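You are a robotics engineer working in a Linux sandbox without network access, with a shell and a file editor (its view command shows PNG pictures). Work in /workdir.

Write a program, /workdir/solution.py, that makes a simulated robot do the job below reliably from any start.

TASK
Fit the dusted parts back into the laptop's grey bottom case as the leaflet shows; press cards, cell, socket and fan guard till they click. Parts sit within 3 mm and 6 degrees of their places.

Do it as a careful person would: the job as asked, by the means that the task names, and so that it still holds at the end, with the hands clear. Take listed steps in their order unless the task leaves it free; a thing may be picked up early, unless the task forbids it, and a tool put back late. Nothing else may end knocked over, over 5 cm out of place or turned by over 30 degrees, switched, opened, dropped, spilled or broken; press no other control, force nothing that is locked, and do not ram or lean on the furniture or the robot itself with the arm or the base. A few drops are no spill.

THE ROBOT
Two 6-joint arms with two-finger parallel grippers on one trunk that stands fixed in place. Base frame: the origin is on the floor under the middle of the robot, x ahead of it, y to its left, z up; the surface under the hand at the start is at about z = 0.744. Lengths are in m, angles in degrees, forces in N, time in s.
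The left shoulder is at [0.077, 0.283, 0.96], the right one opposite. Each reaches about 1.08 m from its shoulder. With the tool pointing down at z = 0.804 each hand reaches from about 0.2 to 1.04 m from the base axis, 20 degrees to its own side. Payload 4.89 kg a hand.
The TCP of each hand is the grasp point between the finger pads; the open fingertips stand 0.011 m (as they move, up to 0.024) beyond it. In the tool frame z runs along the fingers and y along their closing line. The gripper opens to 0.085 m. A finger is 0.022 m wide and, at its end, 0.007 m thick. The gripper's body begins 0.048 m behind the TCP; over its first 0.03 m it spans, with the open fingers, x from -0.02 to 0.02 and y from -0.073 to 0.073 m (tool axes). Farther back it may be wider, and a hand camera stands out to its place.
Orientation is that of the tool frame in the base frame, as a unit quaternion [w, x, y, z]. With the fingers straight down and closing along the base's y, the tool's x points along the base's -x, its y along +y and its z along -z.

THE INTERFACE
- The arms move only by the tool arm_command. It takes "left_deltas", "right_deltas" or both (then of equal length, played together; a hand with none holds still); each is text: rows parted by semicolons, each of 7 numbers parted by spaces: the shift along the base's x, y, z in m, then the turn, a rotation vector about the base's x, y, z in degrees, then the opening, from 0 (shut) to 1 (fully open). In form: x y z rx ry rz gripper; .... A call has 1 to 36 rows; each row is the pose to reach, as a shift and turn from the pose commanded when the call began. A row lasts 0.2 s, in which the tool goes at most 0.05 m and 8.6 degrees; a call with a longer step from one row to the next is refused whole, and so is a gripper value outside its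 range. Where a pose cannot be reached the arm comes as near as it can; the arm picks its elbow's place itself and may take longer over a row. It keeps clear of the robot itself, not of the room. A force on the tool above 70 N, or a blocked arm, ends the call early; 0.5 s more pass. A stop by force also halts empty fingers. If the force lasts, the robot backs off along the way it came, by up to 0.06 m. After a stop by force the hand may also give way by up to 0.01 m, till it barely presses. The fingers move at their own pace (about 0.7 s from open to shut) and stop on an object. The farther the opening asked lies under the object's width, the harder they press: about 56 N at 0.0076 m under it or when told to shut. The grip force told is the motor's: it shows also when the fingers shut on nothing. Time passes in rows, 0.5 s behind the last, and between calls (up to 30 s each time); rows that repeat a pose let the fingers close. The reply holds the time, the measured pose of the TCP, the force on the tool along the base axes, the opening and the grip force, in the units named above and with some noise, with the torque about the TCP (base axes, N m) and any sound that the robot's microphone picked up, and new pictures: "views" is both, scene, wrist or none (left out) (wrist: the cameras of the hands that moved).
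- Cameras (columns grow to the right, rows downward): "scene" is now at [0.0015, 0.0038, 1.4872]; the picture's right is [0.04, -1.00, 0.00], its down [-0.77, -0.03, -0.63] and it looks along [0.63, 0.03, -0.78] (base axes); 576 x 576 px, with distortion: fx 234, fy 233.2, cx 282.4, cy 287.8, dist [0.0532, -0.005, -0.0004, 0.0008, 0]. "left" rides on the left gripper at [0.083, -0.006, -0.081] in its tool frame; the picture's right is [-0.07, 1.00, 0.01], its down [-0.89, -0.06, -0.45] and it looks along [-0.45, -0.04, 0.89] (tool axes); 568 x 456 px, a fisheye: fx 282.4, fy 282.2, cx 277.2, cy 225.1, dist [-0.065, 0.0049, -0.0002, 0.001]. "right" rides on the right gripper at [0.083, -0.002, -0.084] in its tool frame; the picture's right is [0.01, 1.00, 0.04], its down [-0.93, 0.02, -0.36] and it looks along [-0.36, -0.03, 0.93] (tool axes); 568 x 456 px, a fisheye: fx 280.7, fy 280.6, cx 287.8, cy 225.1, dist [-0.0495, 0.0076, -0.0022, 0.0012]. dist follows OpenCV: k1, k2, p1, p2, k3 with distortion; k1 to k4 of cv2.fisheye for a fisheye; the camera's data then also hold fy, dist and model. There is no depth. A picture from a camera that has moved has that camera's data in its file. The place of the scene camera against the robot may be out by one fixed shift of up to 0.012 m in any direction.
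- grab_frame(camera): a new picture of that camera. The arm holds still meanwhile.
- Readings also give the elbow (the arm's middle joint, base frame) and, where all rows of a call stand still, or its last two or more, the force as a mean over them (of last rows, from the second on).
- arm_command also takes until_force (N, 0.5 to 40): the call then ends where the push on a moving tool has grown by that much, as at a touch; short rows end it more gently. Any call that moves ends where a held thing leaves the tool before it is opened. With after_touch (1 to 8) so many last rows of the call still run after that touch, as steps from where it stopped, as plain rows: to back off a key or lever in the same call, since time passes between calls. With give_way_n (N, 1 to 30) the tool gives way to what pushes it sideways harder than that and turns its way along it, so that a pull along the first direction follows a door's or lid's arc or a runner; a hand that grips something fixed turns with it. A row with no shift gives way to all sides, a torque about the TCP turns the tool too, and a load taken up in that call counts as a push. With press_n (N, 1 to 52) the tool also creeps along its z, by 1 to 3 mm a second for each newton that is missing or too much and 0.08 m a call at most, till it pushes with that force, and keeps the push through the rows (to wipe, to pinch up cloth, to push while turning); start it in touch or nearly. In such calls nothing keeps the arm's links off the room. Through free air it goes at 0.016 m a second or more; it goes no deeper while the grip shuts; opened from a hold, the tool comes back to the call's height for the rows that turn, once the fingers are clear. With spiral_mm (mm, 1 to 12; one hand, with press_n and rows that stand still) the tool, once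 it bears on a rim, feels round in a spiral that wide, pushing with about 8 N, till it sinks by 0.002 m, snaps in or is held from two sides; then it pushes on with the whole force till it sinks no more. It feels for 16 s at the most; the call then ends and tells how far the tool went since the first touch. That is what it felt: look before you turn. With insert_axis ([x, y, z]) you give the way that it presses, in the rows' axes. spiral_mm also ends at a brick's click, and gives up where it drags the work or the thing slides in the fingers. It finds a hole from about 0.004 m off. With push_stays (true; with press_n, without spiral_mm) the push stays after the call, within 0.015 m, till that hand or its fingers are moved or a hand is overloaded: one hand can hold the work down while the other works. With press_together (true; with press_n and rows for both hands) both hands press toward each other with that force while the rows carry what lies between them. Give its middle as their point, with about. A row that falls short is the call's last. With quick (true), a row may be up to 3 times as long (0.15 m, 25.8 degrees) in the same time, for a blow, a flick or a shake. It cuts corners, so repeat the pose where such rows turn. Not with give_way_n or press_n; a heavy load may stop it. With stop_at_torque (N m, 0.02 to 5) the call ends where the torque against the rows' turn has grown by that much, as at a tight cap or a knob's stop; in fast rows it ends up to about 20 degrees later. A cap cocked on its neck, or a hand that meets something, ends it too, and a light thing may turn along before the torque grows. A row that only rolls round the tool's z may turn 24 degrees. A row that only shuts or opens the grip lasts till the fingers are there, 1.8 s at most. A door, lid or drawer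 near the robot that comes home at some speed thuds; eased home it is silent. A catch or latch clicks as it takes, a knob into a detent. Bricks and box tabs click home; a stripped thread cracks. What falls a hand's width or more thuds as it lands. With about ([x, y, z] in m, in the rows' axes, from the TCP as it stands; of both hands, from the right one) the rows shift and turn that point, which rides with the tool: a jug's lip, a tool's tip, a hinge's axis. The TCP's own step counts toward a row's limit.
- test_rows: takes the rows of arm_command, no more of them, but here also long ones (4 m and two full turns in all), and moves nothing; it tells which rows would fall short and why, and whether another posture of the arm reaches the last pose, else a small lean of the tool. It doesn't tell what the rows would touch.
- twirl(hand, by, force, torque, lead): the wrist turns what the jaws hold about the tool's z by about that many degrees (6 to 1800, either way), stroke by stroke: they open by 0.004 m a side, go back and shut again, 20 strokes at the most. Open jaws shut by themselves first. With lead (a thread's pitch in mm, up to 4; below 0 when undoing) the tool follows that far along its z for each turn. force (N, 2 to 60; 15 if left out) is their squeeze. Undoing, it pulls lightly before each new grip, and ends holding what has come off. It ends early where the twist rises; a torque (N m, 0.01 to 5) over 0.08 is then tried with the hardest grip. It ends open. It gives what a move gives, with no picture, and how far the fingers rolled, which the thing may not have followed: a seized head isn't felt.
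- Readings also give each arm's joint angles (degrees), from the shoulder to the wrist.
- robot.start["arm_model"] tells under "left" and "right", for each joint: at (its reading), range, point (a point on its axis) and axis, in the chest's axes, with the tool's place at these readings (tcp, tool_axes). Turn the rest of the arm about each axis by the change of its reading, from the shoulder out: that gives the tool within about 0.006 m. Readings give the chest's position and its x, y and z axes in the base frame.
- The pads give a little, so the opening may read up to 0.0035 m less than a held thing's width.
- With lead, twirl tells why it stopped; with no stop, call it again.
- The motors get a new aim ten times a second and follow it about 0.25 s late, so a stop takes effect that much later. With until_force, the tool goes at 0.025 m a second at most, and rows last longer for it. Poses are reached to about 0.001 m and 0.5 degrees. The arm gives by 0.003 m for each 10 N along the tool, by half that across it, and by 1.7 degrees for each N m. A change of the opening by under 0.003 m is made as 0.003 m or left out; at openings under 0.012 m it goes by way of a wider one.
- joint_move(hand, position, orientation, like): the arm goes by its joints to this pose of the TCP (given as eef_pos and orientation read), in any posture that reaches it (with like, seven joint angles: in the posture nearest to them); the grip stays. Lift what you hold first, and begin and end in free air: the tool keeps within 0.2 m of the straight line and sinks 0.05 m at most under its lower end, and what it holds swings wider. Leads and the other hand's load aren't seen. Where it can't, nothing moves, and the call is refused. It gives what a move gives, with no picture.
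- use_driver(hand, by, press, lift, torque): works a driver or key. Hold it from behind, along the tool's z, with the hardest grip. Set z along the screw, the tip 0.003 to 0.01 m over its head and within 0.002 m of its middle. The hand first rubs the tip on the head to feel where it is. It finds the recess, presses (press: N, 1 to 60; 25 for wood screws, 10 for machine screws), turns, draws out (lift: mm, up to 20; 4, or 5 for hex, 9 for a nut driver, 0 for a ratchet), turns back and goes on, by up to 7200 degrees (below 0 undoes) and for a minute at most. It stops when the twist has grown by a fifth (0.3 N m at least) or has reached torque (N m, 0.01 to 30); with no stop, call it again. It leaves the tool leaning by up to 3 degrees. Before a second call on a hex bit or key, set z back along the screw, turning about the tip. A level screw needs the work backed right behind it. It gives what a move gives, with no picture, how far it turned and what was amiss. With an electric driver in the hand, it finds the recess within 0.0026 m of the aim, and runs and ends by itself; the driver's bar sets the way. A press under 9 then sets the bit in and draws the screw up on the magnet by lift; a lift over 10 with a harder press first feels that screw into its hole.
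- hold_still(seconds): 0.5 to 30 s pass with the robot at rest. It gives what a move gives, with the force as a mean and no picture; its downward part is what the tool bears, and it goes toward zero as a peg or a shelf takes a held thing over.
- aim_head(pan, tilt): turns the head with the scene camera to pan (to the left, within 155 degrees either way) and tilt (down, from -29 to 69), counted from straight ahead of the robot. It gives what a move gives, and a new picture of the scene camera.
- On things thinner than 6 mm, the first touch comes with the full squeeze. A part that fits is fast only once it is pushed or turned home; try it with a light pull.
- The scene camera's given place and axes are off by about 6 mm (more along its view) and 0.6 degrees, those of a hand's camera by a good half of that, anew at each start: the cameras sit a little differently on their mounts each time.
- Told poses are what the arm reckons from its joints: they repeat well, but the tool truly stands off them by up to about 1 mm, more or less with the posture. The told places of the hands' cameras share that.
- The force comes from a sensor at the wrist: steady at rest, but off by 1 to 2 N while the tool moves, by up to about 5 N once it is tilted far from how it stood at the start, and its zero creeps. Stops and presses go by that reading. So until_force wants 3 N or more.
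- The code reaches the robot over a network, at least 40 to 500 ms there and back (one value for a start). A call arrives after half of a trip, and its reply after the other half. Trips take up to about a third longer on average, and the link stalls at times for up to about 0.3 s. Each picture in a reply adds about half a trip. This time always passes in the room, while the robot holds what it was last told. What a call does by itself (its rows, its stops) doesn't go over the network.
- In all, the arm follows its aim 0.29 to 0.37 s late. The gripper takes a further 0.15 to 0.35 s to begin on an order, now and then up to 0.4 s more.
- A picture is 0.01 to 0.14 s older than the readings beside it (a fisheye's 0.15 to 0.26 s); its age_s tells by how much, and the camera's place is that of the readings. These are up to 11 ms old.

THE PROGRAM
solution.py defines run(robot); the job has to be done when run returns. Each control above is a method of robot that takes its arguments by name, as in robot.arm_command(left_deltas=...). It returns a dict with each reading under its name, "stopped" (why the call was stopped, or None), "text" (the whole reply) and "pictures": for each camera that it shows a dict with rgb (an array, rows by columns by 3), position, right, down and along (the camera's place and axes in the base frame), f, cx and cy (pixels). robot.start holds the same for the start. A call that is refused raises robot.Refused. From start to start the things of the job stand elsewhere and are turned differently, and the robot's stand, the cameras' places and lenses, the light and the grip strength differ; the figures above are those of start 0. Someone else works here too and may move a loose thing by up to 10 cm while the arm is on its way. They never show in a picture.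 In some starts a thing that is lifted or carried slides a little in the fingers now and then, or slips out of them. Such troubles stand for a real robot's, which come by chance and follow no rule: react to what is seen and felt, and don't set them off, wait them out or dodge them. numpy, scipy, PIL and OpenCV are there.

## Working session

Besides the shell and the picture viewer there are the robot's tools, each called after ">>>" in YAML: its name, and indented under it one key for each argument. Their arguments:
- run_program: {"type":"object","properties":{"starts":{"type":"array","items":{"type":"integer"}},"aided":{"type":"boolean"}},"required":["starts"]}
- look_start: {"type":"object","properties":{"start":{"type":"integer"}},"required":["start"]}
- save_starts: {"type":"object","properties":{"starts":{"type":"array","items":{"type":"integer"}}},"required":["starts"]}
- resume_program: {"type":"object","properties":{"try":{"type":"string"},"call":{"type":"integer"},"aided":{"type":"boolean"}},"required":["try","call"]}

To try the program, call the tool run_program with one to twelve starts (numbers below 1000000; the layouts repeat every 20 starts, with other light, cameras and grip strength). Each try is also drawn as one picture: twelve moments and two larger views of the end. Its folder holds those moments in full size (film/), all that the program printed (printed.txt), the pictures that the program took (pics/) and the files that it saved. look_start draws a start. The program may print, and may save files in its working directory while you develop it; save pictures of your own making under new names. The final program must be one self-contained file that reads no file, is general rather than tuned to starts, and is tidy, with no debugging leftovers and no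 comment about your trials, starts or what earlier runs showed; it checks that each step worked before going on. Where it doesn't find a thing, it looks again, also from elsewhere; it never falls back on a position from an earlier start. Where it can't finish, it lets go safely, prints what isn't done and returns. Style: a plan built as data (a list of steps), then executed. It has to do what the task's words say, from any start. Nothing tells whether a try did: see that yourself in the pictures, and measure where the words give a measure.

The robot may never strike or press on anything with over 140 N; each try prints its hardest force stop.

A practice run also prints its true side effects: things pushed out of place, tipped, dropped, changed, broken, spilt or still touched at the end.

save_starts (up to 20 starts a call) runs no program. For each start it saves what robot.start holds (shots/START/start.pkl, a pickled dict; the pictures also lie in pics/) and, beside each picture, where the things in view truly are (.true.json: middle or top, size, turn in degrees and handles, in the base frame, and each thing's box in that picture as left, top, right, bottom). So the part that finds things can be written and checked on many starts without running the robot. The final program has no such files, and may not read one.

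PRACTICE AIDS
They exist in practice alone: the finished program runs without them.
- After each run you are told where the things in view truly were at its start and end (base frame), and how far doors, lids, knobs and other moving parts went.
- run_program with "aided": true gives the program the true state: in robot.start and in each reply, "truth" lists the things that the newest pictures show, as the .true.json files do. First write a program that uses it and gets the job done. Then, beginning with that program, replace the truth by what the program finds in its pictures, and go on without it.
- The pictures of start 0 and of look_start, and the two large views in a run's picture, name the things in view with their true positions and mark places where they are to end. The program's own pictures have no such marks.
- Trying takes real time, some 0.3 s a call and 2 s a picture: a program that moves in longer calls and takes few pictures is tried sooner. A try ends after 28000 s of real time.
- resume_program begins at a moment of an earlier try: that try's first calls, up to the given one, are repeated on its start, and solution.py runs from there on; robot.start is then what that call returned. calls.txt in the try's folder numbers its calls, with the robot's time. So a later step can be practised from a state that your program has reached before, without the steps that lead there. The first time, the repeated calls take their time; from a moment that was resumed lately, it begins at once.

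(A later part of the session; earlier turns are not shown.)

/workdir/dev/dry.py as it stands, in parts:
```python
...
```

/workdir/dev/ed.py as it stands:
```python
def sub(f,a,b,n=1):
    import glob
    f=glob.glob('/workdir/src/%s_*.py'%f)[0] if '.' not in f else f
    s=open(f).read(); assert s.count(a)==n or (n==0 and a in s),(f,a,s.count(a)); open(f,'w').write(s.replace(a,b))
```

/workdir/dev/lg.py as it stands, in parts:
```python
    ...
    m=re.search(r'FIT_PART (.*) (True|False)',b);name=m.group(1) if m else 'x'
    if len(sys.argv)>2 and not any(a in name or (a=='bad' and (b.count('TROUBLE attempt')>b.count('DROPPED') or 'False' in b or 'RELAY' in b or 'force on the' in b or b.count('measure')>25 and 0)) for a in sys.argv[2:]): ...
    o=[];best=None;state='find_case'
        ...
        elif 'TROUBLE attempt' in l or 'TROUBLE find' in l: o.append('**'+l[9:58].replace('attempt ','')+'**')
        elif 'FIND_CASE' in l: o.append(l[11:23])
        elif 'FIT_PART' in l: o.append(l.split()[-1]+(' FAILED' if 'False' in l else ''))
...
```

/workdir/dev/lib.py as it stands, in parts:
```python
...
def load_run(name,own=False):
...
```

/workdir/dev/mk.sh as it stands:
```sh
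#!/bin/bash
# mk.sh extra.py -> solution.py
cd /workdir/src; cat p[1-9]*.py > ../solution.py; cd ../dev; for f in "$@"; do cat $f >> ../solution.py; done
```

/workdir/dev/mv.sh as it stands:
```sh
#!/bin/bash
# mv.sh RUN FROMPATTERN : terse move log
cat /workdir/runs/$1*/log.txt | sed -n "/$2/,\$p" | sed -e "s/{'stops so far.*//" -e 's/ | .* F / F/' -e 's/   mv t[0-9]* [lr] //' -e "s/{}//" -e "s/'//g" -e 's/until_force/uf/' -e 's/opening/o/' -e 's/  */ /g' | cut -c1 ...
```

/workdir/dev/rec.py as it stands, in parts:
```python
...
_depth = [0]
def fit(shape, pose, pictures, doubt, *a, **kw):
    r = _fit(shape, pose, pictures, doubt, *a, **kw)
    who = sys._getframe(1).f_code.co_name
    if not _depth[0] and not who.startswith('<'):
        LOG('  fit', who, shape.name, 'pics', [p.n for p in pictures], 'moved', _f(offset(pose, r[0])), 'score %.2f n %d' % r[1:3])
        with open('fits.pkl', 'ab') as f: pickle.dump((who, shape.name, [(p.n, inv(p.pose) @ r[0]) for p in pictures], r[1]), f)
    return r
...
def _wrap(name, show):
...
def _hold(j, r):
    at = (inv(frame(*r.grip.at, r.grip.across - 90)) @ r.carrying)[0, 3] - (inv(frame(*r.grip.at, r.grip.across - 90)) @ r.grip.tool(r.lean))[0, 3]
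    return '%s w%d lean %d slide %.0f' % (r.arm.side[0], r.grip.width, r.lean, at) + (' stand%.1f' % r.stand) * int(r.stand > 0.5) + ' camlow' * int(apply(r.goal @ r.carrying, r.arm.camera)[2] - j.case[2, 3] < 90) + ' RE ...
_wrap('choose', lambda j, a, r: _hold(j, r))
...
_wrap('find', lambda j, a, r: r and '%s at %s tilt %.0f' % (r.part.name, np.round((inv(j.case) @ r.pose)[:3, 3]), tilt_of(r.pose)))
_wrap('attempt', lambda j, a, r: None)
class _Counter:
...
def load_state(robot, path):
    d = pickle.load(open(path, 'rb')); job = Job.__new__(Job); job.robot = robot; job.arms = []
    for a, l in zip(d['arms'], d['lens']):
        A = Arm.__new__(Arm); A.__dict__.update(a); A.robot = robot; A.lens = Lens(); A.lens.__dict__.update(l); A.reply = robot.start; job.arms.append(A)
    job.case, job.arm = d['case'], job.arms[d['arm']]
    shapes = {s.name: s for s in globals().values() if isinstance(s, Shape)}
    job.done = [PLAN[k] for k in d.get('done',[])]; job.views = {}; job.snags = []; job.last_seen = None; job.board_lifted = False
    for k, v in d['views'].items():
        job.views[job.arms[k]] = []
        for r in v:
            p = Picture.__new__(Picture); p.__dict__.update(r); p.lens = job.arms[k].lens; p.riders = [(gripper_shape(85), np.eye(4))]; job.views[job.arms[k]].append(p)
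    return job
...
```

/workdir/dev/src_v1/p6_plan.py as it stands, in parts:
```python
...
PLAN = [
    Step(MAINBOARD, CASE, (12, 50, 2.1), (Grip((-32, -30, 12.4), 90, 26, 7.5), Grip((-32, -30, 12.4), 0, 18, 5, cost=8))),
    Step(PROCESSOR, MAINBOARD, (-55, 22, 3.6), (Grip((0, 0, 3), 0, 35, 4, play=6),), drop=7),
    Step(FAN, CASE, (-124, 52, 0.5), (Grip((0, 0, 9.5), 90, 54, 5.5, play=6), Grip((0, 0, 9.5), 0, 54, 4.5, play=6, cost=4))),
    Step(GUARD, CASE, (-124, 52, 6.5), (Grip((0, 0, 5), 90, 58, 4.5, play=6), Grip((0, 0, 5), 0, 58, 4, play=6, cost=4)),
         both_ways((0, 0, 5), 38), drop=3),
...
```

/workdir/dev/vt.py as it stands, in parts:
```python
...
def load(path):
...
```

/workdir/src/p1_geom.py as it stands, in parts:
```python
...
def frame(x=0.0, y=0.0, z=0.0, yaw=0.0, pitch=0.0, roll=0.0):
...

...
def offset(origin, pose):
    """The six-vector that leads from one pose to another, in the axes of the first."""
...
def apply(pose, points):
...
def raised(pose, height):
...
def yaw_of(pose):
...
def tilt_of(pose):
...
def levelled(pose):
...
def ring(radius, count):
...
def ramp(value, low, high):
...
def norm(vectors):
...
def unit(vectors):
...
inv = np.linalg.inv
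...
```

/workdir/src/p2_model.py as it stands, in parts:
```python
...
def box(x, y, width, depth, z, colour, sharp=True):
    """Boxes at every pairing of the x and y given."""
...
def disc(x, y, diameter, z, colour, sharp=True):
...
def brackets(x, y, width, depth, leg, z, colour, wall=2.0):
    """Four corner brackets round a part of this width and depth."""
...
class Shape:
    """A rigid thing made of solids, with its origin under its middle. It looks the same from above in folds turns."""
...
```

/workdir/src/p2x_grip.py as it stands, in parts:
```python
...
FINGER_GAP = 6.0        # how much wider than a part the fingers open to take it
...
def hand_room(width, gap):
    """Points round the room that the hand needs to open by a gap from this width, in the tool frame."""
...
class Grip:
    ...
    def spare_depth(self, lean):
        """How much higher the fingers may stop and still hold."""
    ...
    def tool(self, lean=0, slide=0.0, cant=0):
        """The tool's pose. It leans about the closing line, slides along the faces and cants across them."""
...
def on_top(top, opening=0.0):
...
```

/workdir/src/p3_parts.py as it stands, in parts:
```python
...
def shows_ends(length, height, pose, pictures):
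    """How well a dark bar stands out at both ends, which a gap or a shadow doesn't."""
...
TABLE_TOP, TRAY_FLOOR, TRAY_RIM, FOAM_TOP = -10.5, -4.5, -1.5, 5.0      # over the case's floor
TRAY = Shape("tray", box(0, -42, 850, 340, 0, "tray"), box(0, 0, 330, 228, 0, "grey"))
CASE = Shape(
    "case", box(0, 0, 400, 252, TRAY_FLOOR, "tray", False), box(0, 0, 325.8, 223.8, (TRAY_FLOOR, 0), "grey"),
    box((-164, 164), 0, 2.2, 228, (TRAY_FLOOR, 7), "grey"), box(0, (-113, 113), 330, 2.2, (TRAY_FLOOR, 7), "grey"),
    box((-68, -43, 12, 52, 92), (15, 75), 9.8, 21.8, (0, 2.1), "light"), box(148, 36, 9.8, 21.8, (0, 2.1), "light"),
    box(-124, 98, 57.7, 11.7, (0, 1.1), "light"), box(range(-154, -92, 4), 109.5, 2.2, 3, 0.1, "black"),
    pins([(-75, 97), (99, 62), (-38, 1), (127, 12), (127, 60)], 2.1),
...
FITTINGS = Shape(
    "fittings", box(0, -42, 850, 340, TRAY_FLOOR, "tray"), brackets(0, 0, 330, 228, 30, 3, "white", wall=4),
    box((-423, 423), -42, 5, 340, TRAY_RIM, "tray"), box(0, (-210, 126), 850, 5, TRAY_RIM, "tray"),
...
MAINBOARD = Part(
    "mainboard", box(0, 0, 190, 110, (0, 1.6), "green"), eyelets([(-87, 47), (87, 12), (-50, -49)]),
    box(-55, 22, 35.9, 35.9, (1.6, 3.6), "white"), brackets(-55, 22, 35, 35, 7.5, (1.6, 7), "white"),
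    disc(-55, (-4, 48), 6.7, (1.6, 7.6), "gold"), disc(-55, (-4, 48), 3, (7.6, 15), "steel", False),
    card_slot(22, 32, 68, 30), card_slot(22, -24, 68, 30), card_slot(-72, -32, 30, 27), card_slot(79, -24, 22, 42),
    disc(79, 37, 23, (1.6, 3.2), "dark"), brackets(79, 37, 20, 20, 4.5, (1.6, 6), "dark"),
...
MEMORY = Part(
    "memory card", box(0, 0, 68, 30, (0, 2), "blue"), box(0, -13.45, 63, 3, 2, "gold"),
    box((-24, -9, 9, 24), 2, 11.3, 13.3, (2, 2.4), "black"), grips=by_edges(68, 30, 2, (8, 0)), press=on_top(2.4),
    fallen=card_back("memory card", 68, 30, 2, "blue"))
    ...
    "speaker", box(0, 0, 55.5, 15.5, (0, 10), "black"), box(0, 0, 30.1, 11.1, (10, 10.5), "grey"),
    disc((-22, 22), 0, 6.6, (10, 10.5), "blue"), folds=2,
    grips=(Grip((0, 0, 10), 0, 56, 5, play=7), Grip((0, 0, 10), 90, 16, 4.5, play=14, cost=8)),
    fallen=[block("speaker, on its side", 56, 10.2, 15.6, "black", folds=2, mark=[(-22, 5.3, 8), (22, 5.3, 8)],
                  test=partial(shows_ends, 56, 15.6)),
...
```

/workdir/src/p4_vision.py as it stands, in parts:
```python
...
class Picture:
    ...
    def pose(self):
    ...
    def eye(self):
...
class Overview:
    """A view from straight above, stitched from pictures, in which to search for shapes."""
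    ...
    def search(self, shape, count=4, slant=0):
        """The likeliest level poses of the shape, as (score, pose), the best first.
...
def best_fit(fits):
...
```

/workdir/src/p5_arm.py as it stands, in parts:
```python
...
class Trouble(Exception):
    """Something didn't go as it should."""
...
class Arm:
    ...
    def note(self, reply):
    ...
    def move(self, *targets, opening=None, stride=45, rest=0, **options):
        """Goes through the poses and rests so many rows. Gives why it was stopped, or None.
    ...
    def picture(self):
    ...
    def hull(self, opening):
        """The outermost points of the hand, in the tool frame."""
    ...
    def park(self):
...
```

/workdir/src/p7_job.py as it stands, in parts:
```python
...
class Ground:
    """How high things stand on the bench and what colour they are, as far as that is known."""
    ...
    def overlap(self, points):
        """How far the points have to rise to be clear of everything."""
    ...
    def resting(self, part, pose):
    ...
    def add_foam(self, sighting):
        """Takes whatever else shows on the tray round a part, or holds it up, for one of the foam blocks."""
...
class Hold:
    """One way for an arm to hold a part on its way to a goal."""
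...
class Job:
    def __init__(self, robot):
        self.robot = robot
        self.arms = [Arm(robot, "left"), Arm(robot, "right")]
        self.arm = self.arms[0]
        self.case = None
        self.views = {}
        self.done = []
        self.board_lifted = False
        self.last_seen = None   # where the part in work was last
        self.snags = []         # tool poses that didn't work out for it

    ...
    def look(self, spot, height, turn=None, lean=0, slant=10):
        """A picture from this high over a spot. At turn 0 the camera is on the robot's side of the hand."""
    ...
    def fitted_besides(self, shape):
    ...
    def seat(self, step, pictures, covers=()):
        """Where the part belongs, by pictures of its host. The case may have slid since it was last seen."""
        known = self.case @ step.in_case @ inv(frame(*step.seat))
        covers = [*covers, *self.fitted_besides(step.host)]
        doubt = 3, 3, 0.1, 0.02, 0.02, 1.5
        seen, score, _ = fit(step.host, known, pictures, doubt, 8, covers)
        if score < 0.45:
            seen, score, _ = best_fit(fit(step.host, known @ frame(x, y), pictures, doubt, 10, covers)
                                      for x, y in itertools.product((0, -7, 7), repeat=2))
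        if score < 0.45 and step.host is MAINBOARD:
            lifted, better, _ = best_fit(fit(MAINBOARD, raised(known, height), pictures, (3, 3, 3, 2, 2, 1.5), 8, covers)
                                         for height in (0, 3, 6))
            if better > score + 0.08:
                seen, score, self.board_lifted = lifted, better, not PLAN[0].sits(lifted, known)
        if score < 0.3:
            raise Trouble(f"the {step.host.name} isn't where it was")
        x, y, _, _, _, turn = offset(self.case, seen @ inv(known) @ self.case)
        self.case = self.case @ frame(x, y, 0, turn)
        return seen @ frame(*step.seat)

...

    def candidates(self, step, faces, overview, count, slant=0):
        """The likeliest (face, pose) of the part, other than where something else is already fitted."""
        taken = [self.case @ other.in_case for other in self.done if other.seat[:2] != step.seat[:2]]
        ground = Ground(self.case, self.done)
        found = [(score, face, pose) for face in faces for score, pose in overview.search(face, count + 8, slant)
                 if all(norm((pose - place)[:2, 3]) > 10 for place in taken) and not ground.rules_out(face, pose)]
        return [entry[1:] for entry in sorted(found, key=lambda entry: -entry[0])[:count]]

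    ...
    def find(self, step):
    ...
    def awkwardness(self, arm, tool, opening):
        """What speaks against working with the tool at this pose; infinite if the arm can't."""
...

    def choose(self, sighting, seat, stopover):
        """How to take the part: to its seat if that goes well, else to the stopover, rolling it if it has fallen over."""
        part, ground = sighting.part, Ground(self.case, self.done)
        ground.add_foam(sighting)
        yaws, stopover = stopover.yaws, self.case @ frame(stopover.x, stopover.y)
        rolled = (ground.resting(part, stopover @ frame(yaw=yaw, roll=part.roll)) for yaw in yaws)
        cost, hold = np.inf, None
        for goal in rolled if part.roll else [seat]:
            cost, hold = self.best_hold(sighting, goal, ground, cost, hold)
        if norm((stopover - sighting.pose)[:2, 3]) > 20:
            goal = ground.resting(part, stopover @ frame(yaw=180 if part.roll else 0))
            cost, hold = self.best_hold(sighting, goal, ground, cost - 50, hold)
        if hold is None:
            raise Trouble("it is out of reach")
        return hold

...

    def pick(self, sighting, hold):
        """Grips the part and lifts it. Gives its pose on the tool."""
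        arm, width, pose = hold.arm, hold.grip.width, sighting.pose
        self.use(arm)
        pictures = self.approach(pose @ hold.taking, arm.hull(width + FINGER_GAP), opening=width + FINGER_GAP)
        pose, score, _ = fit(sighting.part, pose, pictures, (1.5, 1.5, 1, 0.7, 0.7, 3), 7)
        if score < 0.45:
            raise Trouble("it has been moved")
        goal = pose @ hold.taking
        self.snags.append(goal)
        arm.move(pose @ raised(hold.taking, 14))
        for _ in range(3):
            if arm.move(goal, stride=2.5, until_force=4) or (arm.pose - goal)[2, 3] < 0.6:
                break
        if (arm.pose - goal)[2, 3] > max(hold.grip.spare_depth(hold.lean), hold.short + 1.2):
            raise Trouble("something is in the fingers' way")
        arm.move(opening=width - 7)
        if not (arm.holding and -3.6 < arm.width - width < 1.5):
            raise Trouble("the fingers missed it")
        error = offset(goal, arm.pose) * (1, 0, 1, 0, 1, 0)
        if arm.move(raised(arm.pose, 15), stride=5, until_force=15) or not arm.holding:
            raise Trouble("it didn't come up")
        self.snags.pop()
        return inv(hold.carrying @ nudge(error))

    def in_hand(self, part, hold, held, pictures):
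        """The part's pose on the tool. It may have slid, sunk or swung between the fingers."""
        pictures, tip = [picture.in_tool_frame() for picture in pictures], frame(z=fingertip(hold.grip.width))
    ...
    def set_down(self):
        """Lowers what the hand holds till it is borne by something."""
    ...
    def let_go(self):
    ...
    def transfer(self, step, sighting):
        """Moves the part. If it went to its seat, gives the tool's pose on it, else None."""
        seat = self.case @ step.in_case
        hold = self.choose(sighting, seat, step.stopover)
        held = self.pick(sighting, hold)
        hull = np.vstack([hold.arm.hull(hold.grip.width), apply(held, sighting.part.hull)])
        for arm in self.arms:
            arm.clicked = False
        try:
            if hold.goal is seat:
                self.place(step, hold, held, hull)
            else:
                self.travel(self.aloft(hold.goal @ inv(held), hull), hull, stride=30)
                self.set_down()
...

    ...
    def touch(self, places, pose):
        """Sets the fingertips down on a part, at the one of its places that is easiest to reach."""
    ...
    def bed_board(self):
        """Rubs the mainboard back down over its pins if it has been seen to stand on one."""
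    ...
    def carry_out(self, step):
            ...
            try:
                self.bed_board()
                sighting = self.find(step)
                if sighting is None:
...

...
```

```bash
cd /workdir/dev; cat > t44.py <<'E'
from lib import *
d=glob.glob('/workdir/runs/%s*'%sys.argv[1])[0];P=load_run(sys.argv[1]);F=[]
with open(d+'/fits.pkl','rb') as f:
    while True:
        try:F.append(pickle.load(f))
        except Exception:break
picks=[(f[2][1][0],P[f[2][1][0]].pose@f[2][1][1]) for f in F if f[0]=='pick' and 'cell' in f[1]]
for (n,a),(m,b) in zip(picks,picks[1:]):
    T=P[n].tool;z=unit(T[:3,2]*(1,1,0));y=T[:3,1];dv=(b-a)[:3,3]
    print(n,'lean %.0f'%tilt_of(T),'moved along pointing %.1f across %.1f'%(dv@z,dv@y),'tilt',tilt_of(a).round(1),'z',a[2,3].round(1))
E
python t44.py 044_start112
```

```text
150 lean 8 moved along pointing -14.1 across -9.9 tilt 0.7 z 749.1
154 lean 1 moved along pointing -13.1 across -46.7 tilt 3.5 z 741.1
158 lean 36 moved along pointing 2.4 across 0.4 tilt 0.9 z 746.8
162 lean 37 moved along pointing 5.8 across -0.0 tilt 1.1 z 746.7
166 lean 36 moved along pointing 2.9 across -5.8 tilt 0.1 z 746.9
170 lean 36 moved along pointing 8.0 across -0.0 tilt 0.2 z 746.7
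174 lean 36 moved along pointing 1.9 across -0.7 tilt 0.5 z 746.1
178 lean 36 moved along pointing 2.0 across -0.4 tilt 0.1 z 746.6
182 lean 36 moved along pointing 1.6 across -3.5 tilt 0.1 z 746.7
```

```bash
cd /workdir/dev; grep -B6 -m1 "pics \[155" ../runs/044_start112/log.txt | cut -c1-140; t=$(grep -B6 -m1 "pics \[155" ../runs/044_start112/log.txt | grep -o "mv t[0-9]*" | tail -1 | tr -dc 0-9); grep -n -E " ($t|$((t+1))|$((t-1)))\.[0-9]" ../runs/044_start112/calls.txt | cut -c1-120
```

```text
   mv t1038 l {'until_force': 4} z 765.4 err 0.19 -0.06 2.00 | -0.19 -0.26 -0.18 F [ 1.1 -0.8  0.7] w 26.5 g 0 STOP 
   mv t1040 l {'opening': 13} z 765.8 err 0.00 0.10 0.40 | 0.00 0.00 0.11 F [ 0.8 -0.7  0.3] w 19.1 g 27  
   mv t1042 l {'until_force': 15} z 780.5 err -0.30 0.10 -0.30 | 0.00 0.00 0.00 F [ 0.2 -1.3 -0.3] w 19.1 g 27  
   mv t1050 l {'until_force': 4} z 771.2 err 0.20 -0.10 35.71 | 0.16 0.01 -0.00 F [ 0.6 -0.7  1.2] w 19.1 g 26 STOP 
   mv t1051 l {'opening': 23.1} z 771.3 err 0.00 0.00 0.10 | 0.00 0.00 0.00 F [ 0.4 -0.8  0.6] w 22.9 g 0  
   mv t1053 l {} z 789.0 err -0.30 0.10 -0.30 | 0.00 0.00 0.00 F [ 0.5 -0.8 -0.2] w 22.9 g 0  
  measure cell pics [155, 156] at [721.5  90.7 746.3] yaw -115.6 tilt 0.0 e 0.82 c 0.97
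471:471 1053.0 s arm_command
```

```bash
cd /workdir/dev; cat > x.py <<'E'
def run(robot):
    job=load_state(_Counter(robot),'/workdir/runs/044_start112/state_6.pkl');job.arm=arm=job.arms[0]
    for a in job.arms: a.note(robot.start);a.opening=min(a.width,85)
    step=PLAN[7];job.last_seen=frame(721.5,90.7,746.3)
    for shift in (-2,-2,-3.2,-3.2,-1,-1,-4.5,-2,-3.2):
        job.snags=[]
        s=job.find(step);h=job.choose(s,job.case@step.in_case,step.stopover)
        T=s.pose@h.taking;d=frame(*unit(T[:3,2]*(1,1,0))*-shift);h.taking=inv(s.pose)@d@T
        try:
            job.pick(s,h);w=arm.width
            arm.move(raised(arm.pose,20));arm.move(raised(arm.pose,-20),rest=5)
            print(shift,s.part.name,h.lean,'held %.1f %.1f'%(w,arm.width),arm.holding)
        except Trouble as t: print(shift,h.lean,t)
        job.set_down();job.let_go()
E
./mk.sh rec.py x.py
```

```text
(no output)
```

>>> resume_program:
  try: "044_start112"
  call: 471

```text
start 112: the program ran to its end; ended at 1566 s after 144 calls; force stops 0; side effects: the hand isn't clear of lap cell; picture: runs/045_start112/film.png
truly, at the start (base frame, m): dusted mainboard middle [0.616, 0.376, 0.762], turned 29.0 degrees; laptop processor middle [0.593, 0.2, 0.751], turned 84.0 degrees; copper heat pipe middle [0.676, 0.392, 0.748], turned 95.0 degrees; laptop fan middle [0.589, 0.42, 0.746], turned 35.0 degrees; laptop battery middle [0.881, -0.202, 0.747], turned 96.0 degrees; laptop disk middle [0.776, -0.204, 0.754], turned -72.0 degrees; laptop speaker middle [0.636, -0.301, 0.746], turned 178.0 degrees; laptop speaker middle [0.685, -0.218, 0.746], turned 176.0 degrees; port board middle [0.794, -0.296, 0.754], turned -85.0 degrees; steel fan guard middle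 [0.601, 0.334, 0.751], turned -85.0 degrees; laptop memory card middle [0.602, 0.122, 0.751], turned 102.0 degrees; laptop memory card middle [0.614, 0.015, 0.751], turned 74.0 degrees; wireless card middle [0.619, -0.057, 0.751], turned -63.0 degrees; flash card middle [0.631, -0.12, 0.751], turned -66.0 degrees; clock cell middle [0.591, 0.256, 0.751], turned 92.0 degrees; charging socket middle [0.691, -0.279, 0.747], turned 34.0 degrees
truly, at the end (base frame, m): dusted mainboard middle [0.831, 0.067, 0.755], turned -85.0 degrees; laptop processor middle [0.848, 0.123, 0.754], turned -85.0 degrees; copper heat pipe middle [0.845, 0.17, 0.754], turned -85.0 degrees; laptop fan middle [0.82, 0.203, 0.751], turned -85.0 degrees; laptop battery middle [0.881, -0.202, 0.747], turned 96.0 degrees; laptop disk middle [0.776, -0.204, 0.754], turned -72.0 degrees; laptop speaker middle [0.636, -0.301, 0.746], turned 178.0 degrees; laptop speaker middle [0.685, -0.218, 0.746], turned 176.0 degrees; steel fan guard middle [0.82, 0.203, 0.755], turned -85.0 degrees; laptop memory card middle [0.865, 0.047, 0.753], turned -85.0 degrees; laptop memory card middle [0.809, 0.043, 0.753], turned -85.0 degrees; wireless card middle [0.619, -0.057, 0.751], turned -63.0 degrees; clock cell middle [0.73, 0.08, 0.748], turned -125.0 degrees; blue work tray middle [0.738, 0.071, 0.744], turned -85.0 degrees; laptop bottom case middle [0.78, 0.074, 0.748], turned -85.0 degrees; laptop leaflet middle [1.075, 0.042, 0.868], turned -93.0 degrees
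-2 cell, upside down 40 held 19.9 19.9 True
-2 cell, upside down 40 held 19.9 19.9 True
-3.2 cell, upside down 44 held 19.5 19.5 True
-3.2 cell, upside down 40 held 19.5 19.5 True
-1 40 the fingers missed it
-1 cell, upside down 40 held 85.3 85.3 False
-4.5 48 it has been moved
-2 cell, upside down 40 held 85.3 85.3 False
-3.2 cell, upside down 44 held 85.3 85.3 False
```

```bash
cd /workdir/dev; python lg.py 045 | sed -e 's/see#[0-9]* [0-9/]* //g' | cut -c1-1500; cat > e1.py <<'E'
from ed import sub
sub('p2x','''        overhang = max(0.0, along - self.inset * depth / (np.tan(angle) + 1e-9))
''','''        overhang = max(0.0, along - self.inset * depth / (np.tan(angle) + 1e-9)) + BEVEL * ramp(abs(lean), 16, 40)
''')
sub('p2x','''EDGE_LEAN = 24          # the fingers' ends are bevelled, so thin edges are taken with a corner of the pads
''','''BEVEL = 2.4             # the pads end short of the fingertips,
EDGE_LEAN = 24          # so thin edges are taken with a corner of the pads
''')
E
python e1.py
```

```text
== 045_start112 0 fitted 1566 s
x : l w20 lean 40 stand20.3 RELAY b2.1 b36.8 l w20 lean 40 stand20.3 RELAY b2.0 b36.8 l w20 lean 44 stand12.2 RELAY pick#10(-0.3 -0.1 -0.2 r2,-3,0) b1.6 b36.2 l w20 lean 40 stand20.3 RELAY pick#14(-0.3 -0.2 0.2 r0,-3,-0) b1.9 b37.0 l w20 lean 40 stand20.3 RELAY b1.9 r w20 lean 40 stand28.4 RELAY pick#22(0.2 -1.1 0.1) b1.5 b36.3 r w20 lean 48 stand8.2 RELAY pick#26(0.4 0.2 -1.4)s24 r w20 lean 40 stand28.4 RELAY b2.2 b35.7 r w20 lean 44 stand15.9 RELAY pick#34(0.3 -0.0 -0.3 r3,0,0) b1.7 b35.5
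```

```bash
cd /workdir/dev; cat > e1.py <<'E'
from ed import sub
sub('p7','''        if norm((stopover - sighting.pose)[:2, 3]) > 20:
            goal = ground.resting(part, stopover @ frame(yaw=180 if part.roll else 0))
            cost, hold''','''        goal = ground.resting(part, stopover @ frame(yaw=180 if part.roll else 0))
        if all(norm(offset(goal, sighting.pose @ turn)) > 25 for turn in part.like_turns):
            cost, hold''')
sub('p7','''    def choose(self, sighting, seat, stopover):''','''    def choose(self, sighting, ground, seat, stopover):''')
sub('p7','''        part, ground = sighting.part, Ground(self.case, self.done)
        ground.add_foam(sighting)
        yaws, stopover = stopover.yaws, self.case @ frame(stopover.x, stopover.y)
''','''        part, yaws, stopover = sighting.part, stopover.yaws, self.case @ frame(stopover.x, stopover.y)
''')
sub('p7','''        seat = self.case @ step.in_case
        hold = self.choose(sighting, seat, step.stopover)
''','''        seat, ground = self.case @ step.in_case, Ground(self.case, self.done)
        ground.add_foam(sighting)
        hold = self.choose(sighting, ground, seat, step.stopover)
        if hold.short > hold.grip.spare_depth(hold.lean) and self.draw_clear(sighting, ground):
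            return None
''')
sub('p7','''    def pick(self, sighting, hold):''','''    def draw_clear(self, sighting, ground):
        """Draws a hemmed-in part to where the fingers have room. Tells whether there was such a place."""
        part, pose = sighting.part, sighting.pose
        sole = apply(pose, np.linspace(part.hull[[0, 2, 6, 4]], part.hull[[2, 6, 4, 0]], 40).reshape(-1, 3) * 0.95)
        rooms = [apply(pose @ grip.tool(), hand_room(grip.width, 2 * FINGER_GAP)) + (0, 0, grip.spare_depth(grip.lean))
                 for grip in part.grips]
        for x, y in ring(8, 12) + ring(16, 12) + ring(28, 24):
            swept = np.linspace(sole, sole + (x, y, 0), 15).reshape(-1, 3)
            if ground.overlap(swept) < 1.5 and any(ground.overlap(room + (x, y, 0)) < 0.5 for room in rooms):
                self.touch(on_top(part.height), pose)
                self.arm.move(frame(x, y) @ self.arm.pose, stride=2, press_n=4)
                self.arm.move(raised(self.arm.pose, 18), stride=6)
                return True
        return False

    def steadiness(self, picture, covers):
        """How well the case and the mainboard show in their places."""
        hosts = [(CASE, self.case), *((shape, pose) for shape, pose in self.fitted_besides(CASE) if shape is MAINBOARD)]
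        fits = [fit(host, pose, [picture], (1, 1, 0.1, 0.02, 0.02, 0.3), 4, [*covers, *self.fitted_besides(host)])
                for host, pose in hosts]
        return np.array([score * count / (count + 50) for _, score, count in fits])

    def pick(self, sighting, hold):''')
sub('p7','''            raise Trouble("it didn't come up")
''','''            raise Trouble("it didn't come up")
        if np.all(abs(offset(self.case, pose)[:2]) < CASE.high + width / 2):
            covers = [(sighting.part, pose), (sighting.part, raised(pose, 15))]
            if np.any(self.steadiness(arm.picture(), covers) < 0.7 * self.steadiness(pictures[-1], covers) - 0.1):
                raise Trouble("the fingers have caught hold of the laptop as well")
''')
sub('p7','''        if score < 0.3:
            raise Trouble(f"the {step.host.name} isn't where it was")
''','''        self.case_lost = score < 0.3
        if self.case_lost:
            raise Trouble(f"the {step.host.name} isn't where it was")
''')
sub('p7','''        self.board_lifted = False
        self.last_seen = None ''','''        self.case_lost = self.board_lifted = False
        self.last_seen = None ''')
sub('p7','''    def candidates(self, step''','''    def follow_case(self):
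        """Looks round for the case if it is no longer where it was; once the mainboard is in, that shows better."""
        if self.case_lost:
            shape, place = (MAINBOARD, PLAN[0].in_case) if PLAN[0] in self.done else (CASE, np.eye(4))
            pictures = [self.look(apply(self.case, (x, 20, 0)), 230, 0) for x in (-70, 70)]
            pose, score, _ = best_fit(
                fit(shape, frame(*rough[:2, 3], (self.case @ place)[2, 3], yaw_of(rough)), pictures, (5, 5, 0.1, 0.02, 0.02, 3), 10)
                for _, rough in Overview(pictures, self.case @ place, (640, 500), 2).search(shape))
            if score > 0.25:
                self.case, self.case_lost = levelled(pose @ inv(place)), False

    def candidates(self, step''')
sub('p7','''                self.bed_board()
                sighting''','''                self.follow_case()
                if self.case_lost:
                    break
                self.bed_board()
                sighting''')
sub('/workdir/dev/rec.py',"(' stand%.1f' % r.stand)","(' SHORT%.1f' % r.short) * int(r.short > r.grip.spare_depth(r.lean)) + (' stand%.1f' % r.stand)")
sub('/workdir/dev/rec.py',"_wrap('attempt',","_wrap('steadiness', lambda j, a, r: str(r))\n_wrap('draw_clear', lambda j, a, r: str(r))\n_wrap('attempt',")
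sub('/workdir/dev/rec.py',"job.board_lifted = False","job.board_lifted = job.case_lost = False")
sub('/workdir/dev/lg.py',"        elif 'FIND_CASE' in l","        elif 'STEADI' in l or 'DRAW_CL' in l: o.append(l.strip().replace('STEADINESS ','').replace('0.',''))\n        elif 'FIND_CASE' in l")
E
python e1.py
cat > callat.sh <<'E'
#!/bin/bash
# callat.sh RUN PATTERN : the call that ended the last logged move before PATTERN
d=$(ls -d /workdir/runs/$1*); t=$(sed "/$2/q" $d/log.txt | grep -o "mv t[0-9]*" | tail -1 | tr -dc 0-9); awk -v t=$t '$2>t-0.6 && $2<t+0.6' $d/calls.txt
E
chmod +x callat.sh; ./callat.sh 044_start115 "pics \[110"; ./callat.sh 044_start115 "pics \[118";  ./callat.sh 044_start115 "pics \[124"; ./mv.sh 044_start115 "pics \[120" | head -12
```

```text
356 661.1 s arm_command
384 709.3 s arm_command
404 749.7 s arm_command
 fit pick memory card pics [120, 121] moved -0.02 -0.23 0.12 -0.60 0.14 0.09 score 0.73 n 465
 z 783.1 err 0.06 -0.58 -0.62 F[-0.1 -0.6 0.8] w 74.5 g 0 
{uf: 4} z 770.1 err 0.21 0.30 0.38 F[-0.5 -0.6 1.2] w 74.5 g 0 
{o: 61} z 771.2 err -0.10 2.30 1.10 F[ 0.4 -0.7 1.6] w 68.6 g 74 stopped in row 1 (left hand): the held thing left the t
{uf: 15} z 785.1 err 0.20 -0.20 -1.10 F[ 0.8 -0.2 -2.6] w 68.6 g 73 
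 fit in_hand memory card pics [122, 123] moved 1.13 0.61 0.21 0.40 -0.96 0.19 score 0.55 n 416
 fit seat mainboard pics [122, 123] moved -0.21 2.16 -0.00 -0.00 0.00 -0.13 score 0.07 n 634
 TROUBLE attempt the mainboard isnt where it was
{uf: 4} z 791.8 err -0.70 0.10 51.31 F[-1.5 0.5 -2.2] w 68.6 g 74 STOP 
{o: 72.6} z 792.3 err 0.30 0.10 0.50 F[-0.1 -0.8 0.7] w 72.9 g 0 
 z 809.5 err 0.40 -0.20 -0.80 F[-0.3 -0.6 0. ] w 72.9 g 0 
 measure memory card pics [124, 125] at [837.2 21.4 751.5] yaw -87.8 tilt 0.0 e 0.73 c 0.87
```

```bash
cd /workdir/dev; cat > x.py <<'E'
def run(robot):
    job=load_state(_Counter(robot),'/workdir/runs/044_start115/state_5.pkl');job.arm=job.arms[0]
    for a in job.arms: a.note(robot.start);a.opening=min(a.width,85)
    t=robot.start['time_s'];spot=job.case@frame(-46,-94) if t<720 else frame(837,21,751)
    _find=job.find;first=[1]
    def find(step):
        if first: first.pop();job.last_seen=spot
        return _find(step)
    job.find=find
    if t>720: job.case_lost=True
    elif t>700:
        _choose=job.choose;once=[1]
        def choose(s,g,seat,st):
            if not once: return _choose(s,g,seat,st)
            once.pop();grip=MEMORY.grips[0];T=grip.tool(-40,3.75-2.4*-1)
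            T=min((T,T@frame(yaw=180)),key=lambda T:job.awkwardness(job.arm,s.pose@T,68))
            return Hold(job.arm,grip,-40,T,T,seat,0,7.6)
        job.choose=choose
    try: job.carry_out(PLAN[6])
    except Trouble as t: print('FAILED',t)
    job.arm.park()
E
./mk.sh rec.py x.py
```

```text
(no output)
```

>>> resume_program:
  try: "044_start115"
  call: 356

```text
start 115: the program ran to its end; ended at 841 s after 97 calls; force stops 0; side effects: none; picture: runs/046_start115/film.png
truly, at the start (base frame, m): dusted mainboard middle [0.853, 0.365, 0.766], turned 175.0 degrees; laptop processor middle [0.623, 0.178, 0.756], turned -89.0 degrees; copper heat pipe middle [0.709, 0.365, 0.753], turned -84.0 degrees; laptop fan middle [0.628, 0.419, 0.751], turned 52.0 degrees; laptop battery middle [0.897, -0.24, 0.753], turned 102.0 degrees; laptop disk middle [0.796, -0.207, 0.76], turned 109.0 degrees; laptop speaker middle [0.663, -0.196, 0.752], turned 12.0 degrees; laptop speaker middle [0.733, -0.244, 0.752], turned -50.0 degrees; port board middle [0.818, -0.323, 0.759], turned 73.0 degrees; steel fan guard middle [0.625, 0.319, 0.756], turned 103.0 degrees; laptop memory card middle [0.629, 0.096, 0.756], turned -89.0 degrees; laptop memory card middle [0.639, 0.0, 0.756], turned -89.0 degrees; wireless card middle [0.655, -0.072, 0.756], turned -99.0 degrees; flash card middle [0.657, -0.136, 0.756], turned -61.0 degrees; clock cell middle [0.619, 0.242, 0.756], turned 84.0 degrees; charging socket middle [0.678, -0.277, 0.752], turned 28.0 degrees
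truly, at the end (base frame, m): dusted mainboard middle [0.86, 0.055, 0.761], turned -84.0 degrees; laptop processor middle [0.876, 0.111, 0.759], turned -84.0 degrees; copper heat pipe middle [0.871, 0.159, 0.759], turned -83.0 degrees; laptop fan middle [0.847, 0.189, 0.756], turned -84.0 degrees; laptop battery middle [0.897, -0.24, 0.753], turned 102.0 degrees; laptop disk middle [0.795, -0.177, 0.76], turned 109.0 degrees; laptop speaker middle [0.663, -0.196, 0.752], turned 12.0 degrees; laptop speaker middle [0.733, -0.244, 0.752], turned -50.0 degrees; port board middle [0.818, -0.323, 0.759], turned 73.0 degrees; steel fan guard middle [0.847, 0.189, 0.76], turned 96.0 degrees; laptop memory card middle [0.839, 0.03, 0.759], turned -84.0 degrees; laptop memory card middle [0.894, 0.036, 0.759], turned -83.0 degrees; wireless card middle [0.655, -0.073, 0.756], turned -99.0 degrees; flash card middle [0.657, -0.136, 0.756], turned -61.0 degrees; charging socket middle [0.678, -0.277, 0.752], turned 28.0 degrees; blue plug middle [0.67, -0.475, 0.745], turned -11.0 degrees
The memory card: the fingers missed it.
The memory card: it didn't come up.
The memory card: the fingers missed it.
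The memory card: the fingers missed it.
```

>>> resume_program:
  try: "044_start115"
  call: 384

```text
start 115: the program ran to its end; ended at 862 s after 83 calls; force stops 0; side effects: none; picture: runs/047_start115/film.png
truly, at the start (base frame, m): dusted mainboard middle [0.853, 0.365, 0.766], turned 175.0 degrees; laptop processor middle [0.623, 0.178, 0.756], turned -89.0 degrees; copper heat pipe middle [0.709, 0.365, 0.753], turned -84.0 degrees; laptop fan middle [0.628, 0.419, 0.751], turned 52.0 degrees; laptop battery middle [0.897, -0.24, 0.753], turned 102.0 degrees; laptop disk middle [0.796, -0.207, 0.76], turned 109.0 degrees; laptop speaker middle [0.663, -0.196, 0.752], turned 12.0 degrees; laptop speaker middle [0.733, -0.244, 0.752], turned -50.0 degrees; port board middle [0.818, -0.323, 0.759], turned 73.0 degrees; steel fan guard middle [0.625, 0.319, 0.756], turned 103.0 degrees; laptop memory card middle [0.629, 0.096, 0.756], turned -89.0 degrees; laptop memory card middle [0.639, 0.0, 0.756], turned -89.0 degrees; wireless card middle [0.655, -0.072, 0.756], turned -99.0 degrees; flash card middle [0.657, -0.136, 0.756], turned -61.0 degrees; clock cell middle [0.619, 0.242, 0.756], turned 84.0 degrees; charging socket middle [0.678, -0.277, 0.752], turned 28.0 degrees
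truly, at the end (base frame, m): dusted mainboard middle [0.861, 0.054, 0.761], turned -84.0 degrees; laptop processor middle [0.877, 0.111, 0.759], turned -84.0 degrees; copper heat pipe middle [0.872, 0.158, 0.759], turned -83.0 degrees; laptop fan middle [0.849, 0.189, 0.756], turned -84.0 degrees; laptop battery middle [0.897, -0.24, 0.753], turned 102.0 degrees; laptop disk middle [0.795, -0.177, 0.76], turned 109.0 degrees; laptop speaker middle [0.663, -0.196, 0.752], turned 12.0 degrees; laptop speaker middle [0.733, -0.244, 0.752], turned -50.0 degrees; port board middle [0.818, -0.323, 0.759], turned 73.0 degrees; steel fan guard middle [0.849, 0.189, 0.76], turned 96.0 degrees; laptop memory card middle [0.839, 0.03, 0.759], turned -84.0 degrees; laptop memory card middle [0.895, 0.035, 0.759], turned -83.0 degrees; wireless card middle [0.655, -0.073, 0.756], turned -99.0 degrees; flash card middle [0.657, -0.136, 0.756], turned -61.0 degrees; charging socket middle [0.678, -0.277, 0.752], turned 28.0 degrees; blue plug middle [0.67, -0.475, 0.745], turned -11.0 degrees
The memory card: it didn't come up.
The memory card: it didn't come up.
The memory card: something is in the fingers' way.
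```

>>> resume_program:
  try: "044_start115"
  call: 404

```text
start 115: the program ran to its end; ended at 839 s after 43 calls; force stops 0; side effects: lap tray was pushed out of place; picture: runs/048_start115/film.png
truly, at the start (base frame, m): dusted mainboard middle [0.853, 0.365, 0.766], turned 175.0 degrees; laptop processor middle [0.623, 0.178, 0.756], turned -89.0 degrees; copper heat pipe middle [0.709, 0.365, 0.753], turned -84.0 degrees; laptop fan middle [0.628, 0.419, 0.751], turned 52.0 degrees; laptop battery middle [0.897, -0.24, 0.753], turned 102.0 degrees; laptop disk middle [0.796, -0.207, 0.76], turned 109.0 degrees; laptop speaker middle [0.663, -0.196, 0.752], turned 12.0 degrees; laptop speaker middle [0.733, -0.244, 0.752], turned -50.0 degrees; port board middle [0.818, -0.323, 0.759], turned 73.0 degrees; steel fan guard middle [0.625, 0.319, 0.756], turned 103.0 degrees; laptop memory card middle [0.629, 0.096, 0.756], turned -89.0 degrees; laptop memory card middle [0.639, 0.0, 0.756], turned -89.0 degrees; wireless card middle [0.655, -0.072, 0.756], turned -99.0 degrees; flash card middle [0.657, -0.136, 0.756], turned -61.0 degrees; clock cell middle [0.619, 0.242, 0.756], turned 84.0 degrees; charging socket middle [0.678, -0.277, 0.752], turned 28.0 degrees
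truly, at the end (base frame, m): dusted mainboard middle [0.98, -0.031, 0.761], turned -88.0 degrees; laptop processor middle [1.0, 0.025, 0.759], turned -87.0 degrees; copper heat pipe middle [0.997, 0.073, 0.759], turned -86.0 degrees; laptop fan middle [0.976, 0.104, 0.756], turned -87.0 degrees; laptop battery middle [0.998, -0.327, 0.753], turned 98.0 degrees; laptop disk middle [0.9, -0.258, 0.76], turned 105.0 degrees; laptop speaker middle [0.767, -0.268, 0.752], turned 9.0 degrees; laptop speaker middle [0.834, -0.321, 0.752], turned -53.0 degrees; port board middle [0.914, -0.405, 0.759], turned 69.0 degrees; steel fan guard middle [0.976, 0.104, 0.76], turned 93.0 degrees; laptop memory card middle [0.957, -0.054, 0.759], turned -87.0 degrees; laptop memory card middle [1.013, -0.051, 0.759], turned -87.0 degrees; wireless card middle [0.767, -0.145, 0.756], turned -103.0 degrees; flash card middle [0.765, -0.209, 0.756], turned -64.0 degrees; charging socket middle [0.777, -0.35, 0.752], turned 25.0 degrees; blue plug middle [0.67, -0.475, 0.745], turned -11.0 degrees
```

```bash
cd /workdir/dev; for r in 046 047 048; do python lg.py $r | cut -c1-1500; done
```

```text
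== 046_start115 1 fitted 835 s
memory  : see#0 34/28 @[-45 -94 0] l w68 lean -36 slide -8 stand7.4 b2.1 **the fingers missed it** b33.2 see#4 68/33 @[-47 -93 0] l w68 lean -36 slide 8 stand7.4 **it didn't come up** b30.7 see#8 66/32 @[-45 -95 0] l w68 lean 36 slide 4 stand1.9 RELAY b1.7 **the fingers missed it** see#12 68/32 @[-47 -94 0] l w68 lean -44 slide -7 stand7.8 b2.9 **the fingers missed it** see#16 67/40 @[-48 -96 0] l w30 lean 24 SHORT8.6 stand2.5 b9.2 DRAW_CLEAR True see#18 63/36 @[-34 -90 -0] l w68 lean -24 slide 4 stand7.0 [52 65] [51 62] in_h#23(0.1 1.1 0.4) seat#23(0.9 0.0 -0.0) v2.2 chec#25(0.4 0.2 1.8) snap@9/3 t=836
== 047_start115 1 fitted 856 s
memory  : see#0 35/33 @[-46 -94 0] **it didn't come up** b30.6 see#4 67/37 @[-46 -94 1] l w68 lean -32 slide 4 stand7.3 **it didn't come up** b33.6 see#8 67/40 @[-44 -95 1] l w68 lean -48 slide 4 stand8.0 b4.7 **blocked** see#12 69/38 @[-44 -95 1] l w30 lean 24 SHORT8.1 stand2.5 b8.6 DRAW_CLEAR True see#14 65/39 @[-30 -95 0] l w68 lean -24 stand7.0 stea#18(1.0 0.5 0.0) stea#18(1.1 1.3 0.0) [59 66] stea#17(1.0 0.6 0.0) stea#17(1.1 1.3 -0.0) [56 63] seat#19(1.1 1.3 -0.0)s59 v1.8 chec#21(-0.4 0.1 2.1) snap@13/3 t=858
== 048_start115 1 fitted 828 s
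memory  : see#2 35/33 l w68 lean -36 slide -8 stand7.4 [59 63] [51 59] v1.6 chec#9(-0.1 -0.1 1.5) snap@12/1 t=829
```

```bash
cd /workdir/dev; cat > e1.py <<'E'
from ed import sub
sub('p7','''        hold = self.choose(sighting, ground, seat, step.stopover)
        if hold.short > hold.grip.spare_depth(hold.lean) and self.draw_clear(sighting, ground):
            return None
''','''        if (self.snags or self.near_case(sighting)) and self.draw_clear(sighting, ground):
            return None
        hold = self.choose(sighting, ground, seat, step.stopover)
''')
sub('p7','''        if np.all(abs(offset(self.case, pose)[:2]) < CASE.high + width / 2):
''','''        if self.near_case(sighting):
''')
sub('p7','''    def draw_clear(self, sighting, ground):
        """Draws a hemmed-in part to where the fingers have room. Tells whether there was such a place."""
''','''    def near_case(self, sighting):
        places = apply(inv(self.case) @ sighting.pose, sighting.part.surround)
        return np.any(np.all(abs(places[:, :2]) < CASE_SIZE / 2 + 4, 1))

    def draw_clear(self, sighting, ground):
        """Draws a hemmed-in part to where the fingers have room. Tells whether it did."""
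''')
sub('p7','''        for x, y in ring(8, 12) + ring(16, 12) + ring(28, 24):
            swept = np.linspace(sole, sole + (x, y, 0), 15).reshape(-1, 3)
            if ground.overlap(swept) < 1.5 and any(ground.overlap(room + (x, y, 0)) < 0.5 for room in rooms):
                self.touch(on_top(part.height), pose)
                self.arm.move(frame(x, y) @ self.arm.pose, stride=2, press_n=4)
                self.arm.move(raised(self.arm.pose, 18), stride=6)
                return True
        return False
''','''        roomy = [(x, y, 0) for x, y in [(0, 0)] + ring(8, 12) + ring(16, 12) + ring(28, 24)
                 if any(ground.overlap(room + (x, y, 0)) < 0.5 for room in rooms)]
        shift = next((shift for shift in roomy if ground.overlap(np.vstack(np.linspace(sole, sole + shift, 15))) < 1.5), None)
        if shift is None or (0, 0, 0) in roomy:
            return False
        self.touch(on_top(part.height), pose)
        self.arm.move(frame(*shift) @ self.arm.pose, stride=2, press_n=4)
        self.arm.move(raised(self.arm.pose, 18), stride=6)
        return True
''')
sub('p3','''TRAY = Shape("tray", box(0, -42, 850, 340, 0, "tray"), box(0, 0, 330, 228, 0, "grey"))''','''CASE_SIZE = np.array([330, 228])
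TRAY = Shape("tray", box(0, -42, 850, 340, 0, "tray"), box(0, 0, *CASE_SIZE, 0, "grey"))''')
sub('p3','brackets(0, 0, 330, 228, 30','brackets(0, 0, *CASE_SIZE, 30')
E
python e1.py; grep -A5 "pics \[120" ../runs/044_start115/log.txt | grep "until_force': 15" | cut -c1-20; awk '$1>=388 && $1<=399' ../runs/044_start115/calls.txt
```

```text
   mv t738 l {'until
388 715.3 s grab_frame
389 723.1 s arm_command
390 727.9 s arm_command
391 728.1 s grab_frame
392 730.4 s arm_command
393 730.6 s grab_frame
394 731.6 s arm_command
395 733.6 s arm_command
396 736.3 s arm_command
397 737.9 s arm_command
398 740.5 s arm_command
399 740.6 s grab_frame
```

```bash
cd /workdir/dev; cat > x.py <<'E'
def run(robot):
    job=load_state(_Counter(robot),'/workdir/runs/044_start115/state_5.pkl');job.arm=job.arms[0]
    for a in job.arms: a.note(robot.start);a.opening=min(a.width,85)
    t=robot.start['time_s'];spot=job.case@frame(-46,-94)
    _find=job.find;first=[1]
    def find(step):
        if first: first.pop();job.last_seen=spot
        return _find(step)
    job.find=find
    if t>720:
        job.arm.opening=61;job.steadiness(job.arm.picture(),[(MEMORY,spot),(MEMORY,raised(spot,15))]);job.set_down();job.let_go()
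    try: job.carry_out(PLAN[6])
    except Trouble as t: print('FAILED',t)
    job.arm.park()
E
./mk.sh rec.py x.py
```

```text
(no output)
```

>>> resume_program:
  try: "044_start115"
  call: 397

```text
start 115: the program ran to its end; ended at 812 s after 44 calls; force stops 0; side effects: none; picture: runs/049_start115/film.png
truly, at the start (base frame, m): dusted mainboard middle [0.853, 0.365, 0.766], turned 175.0 degrees; laptop processor middle [0.623, 0.178, 0.756], turned -89.0 degrees; copper heat pipe middle [0.709, 0.365, 0.753], turned -84.0 degrees; laptop fan middle [0.628, 0.419, 0.751], turned 52.0 degrees; laptop battery middle [0.897, -0.24, 0.753], turned 102.0 degrees; laptop disk middle [0.796, -0.207, 0.76], turned 109.0 degrees; laptop speaker middle [0.663, -0.196, 0.752], turned 12.0 degrees; laptop speaker middle [0.733, -0.244, 0.752], turned -50.0 degrees; port board middle [0.818, -0.323, 0.759], turned 73.0 degrees; steel fan guard middle [0.625, 0.319, 0.756], turned 103.0 degrees; laptop memory card middle [0.629, 0.096, 0.756], turned -89.0 degrees; laptop memory card middle [0.639, 0.0, 0.756], turned -89.0 degrees; wireless card middle [0.655, -0.072, 0.756], turned -99.0 degrees; flash card middle [0.657, -0.136, 0.756], turned -61.0 degrees; clock cell middle [0.619, 0.242, 0.756], turned 84.0 degrees; charging socket middle [0.678, -0.277, 0.752], turned 28.0 degrees
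truly, at the end (base frame, m): dusted mainboard middle [0.861, 0.054, 0.761], turned -84.0 degrees; laptop processor middle [0.877, 0.111, 0.759], turned -84.0 degrees; copper heat pipe middle [0.871, 0.158, 0.759], turned -83.0 degrees; laptop fan middle [0.849, 0.189, 0.756], turned -84.0 degrees; laptop battery middle [0.897, -0.24, 0.753], turned 102.0 degrees; laptop disk middle [0.795, -0.177, 0.76], turned 109.0 degrees; laptop speaker middle [0.663, -0.196, 0.752], turned 12.0 degrees; laptop speaker middle [0.733, -0.244, 0.752], turned -50.0 degrees; port board middle [0.818, -0.323, 0.759], turned 73.0 degrees; steel fan guard middle [0.849, 0.189, 0.76], turned 96.0 degrees; laptop memory card middle [0.839, 0.03, 0.759], turned -85.0 degrees; laptop memory card middle [0.895, 0.036, 0.759], turned -83.0 degrees; wireless card middle [0.655, -0.072, 0.756], turned -99.0 degrees; flash card middle [0.657, -0.136, 0.756], turned -61.0 degrees; charging socket middle [0.678, -0.277, 0.752], turned 28.0 degrees; blue plug middle [0.67, -0.475, 0.745], turned -11.0 degrees
```

```bash
cd /workdir/dev; for r in 049; do python lg.py $r | cut -c1-1500; done
```

```text
== 049_start115 1 fitted 806 s
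memory  : stea#0(-0.5 -0.1 0.0)s33 [26 3 ] see#1 67/38 DRAW_CLEAR True see#3 67/41 DRAW_CLEAR False l w68 lean -24 stand7.0 stea#7(1.1 0.4 -0.1) stea#7(1.1 0.9 -0.0) [58 65] [55 61] seat#8(1.0 0.8 -0.0) v1.6 chec#10(-0.0 0.3 1.7) snap@9/2 t=807
```

```bash
cd /workdir/dev; cat > e1.py <<'E'
from ed import sub
sub('p7','< 0.7 * self.steadiness(pictures[-1], covers) - 0.1)','< 0.8 * self.steadiness(pictures[-1], covers) - 0.08)')
sub('p3','''    disc((-22, 22), 0, 6.6, (10, 10.5), "blue"), folds=2,
''','''    disc((-22, 22), 0, 6.6, (10, 10.5), "blue"), folds=2,
    test=lambda pose, pictures: tilt_of(pose) < 25 or shows_ends(56, 10, pose, pictures),
''')
sub('/workdir/dev/rec.py',"if not _depth[0] and not who.startswith('<'):","if not _depth[0] and not who.startswith(('<','steadi')):")
sub('/workdir/dev/lg.py',"or 'DRAW_CL' in l","or 'DRAW_CLEAR True' in l")
sub('/workdir/dev/lg.py',"or 'False' in b or","or 'False t=' in b or 'DRAW_CLEAR True' in b or")
E
python e1.py; ./mk.sh rec.py drop.py; python dry.py 3 5 | tail -3
```

```text
ok so far
```

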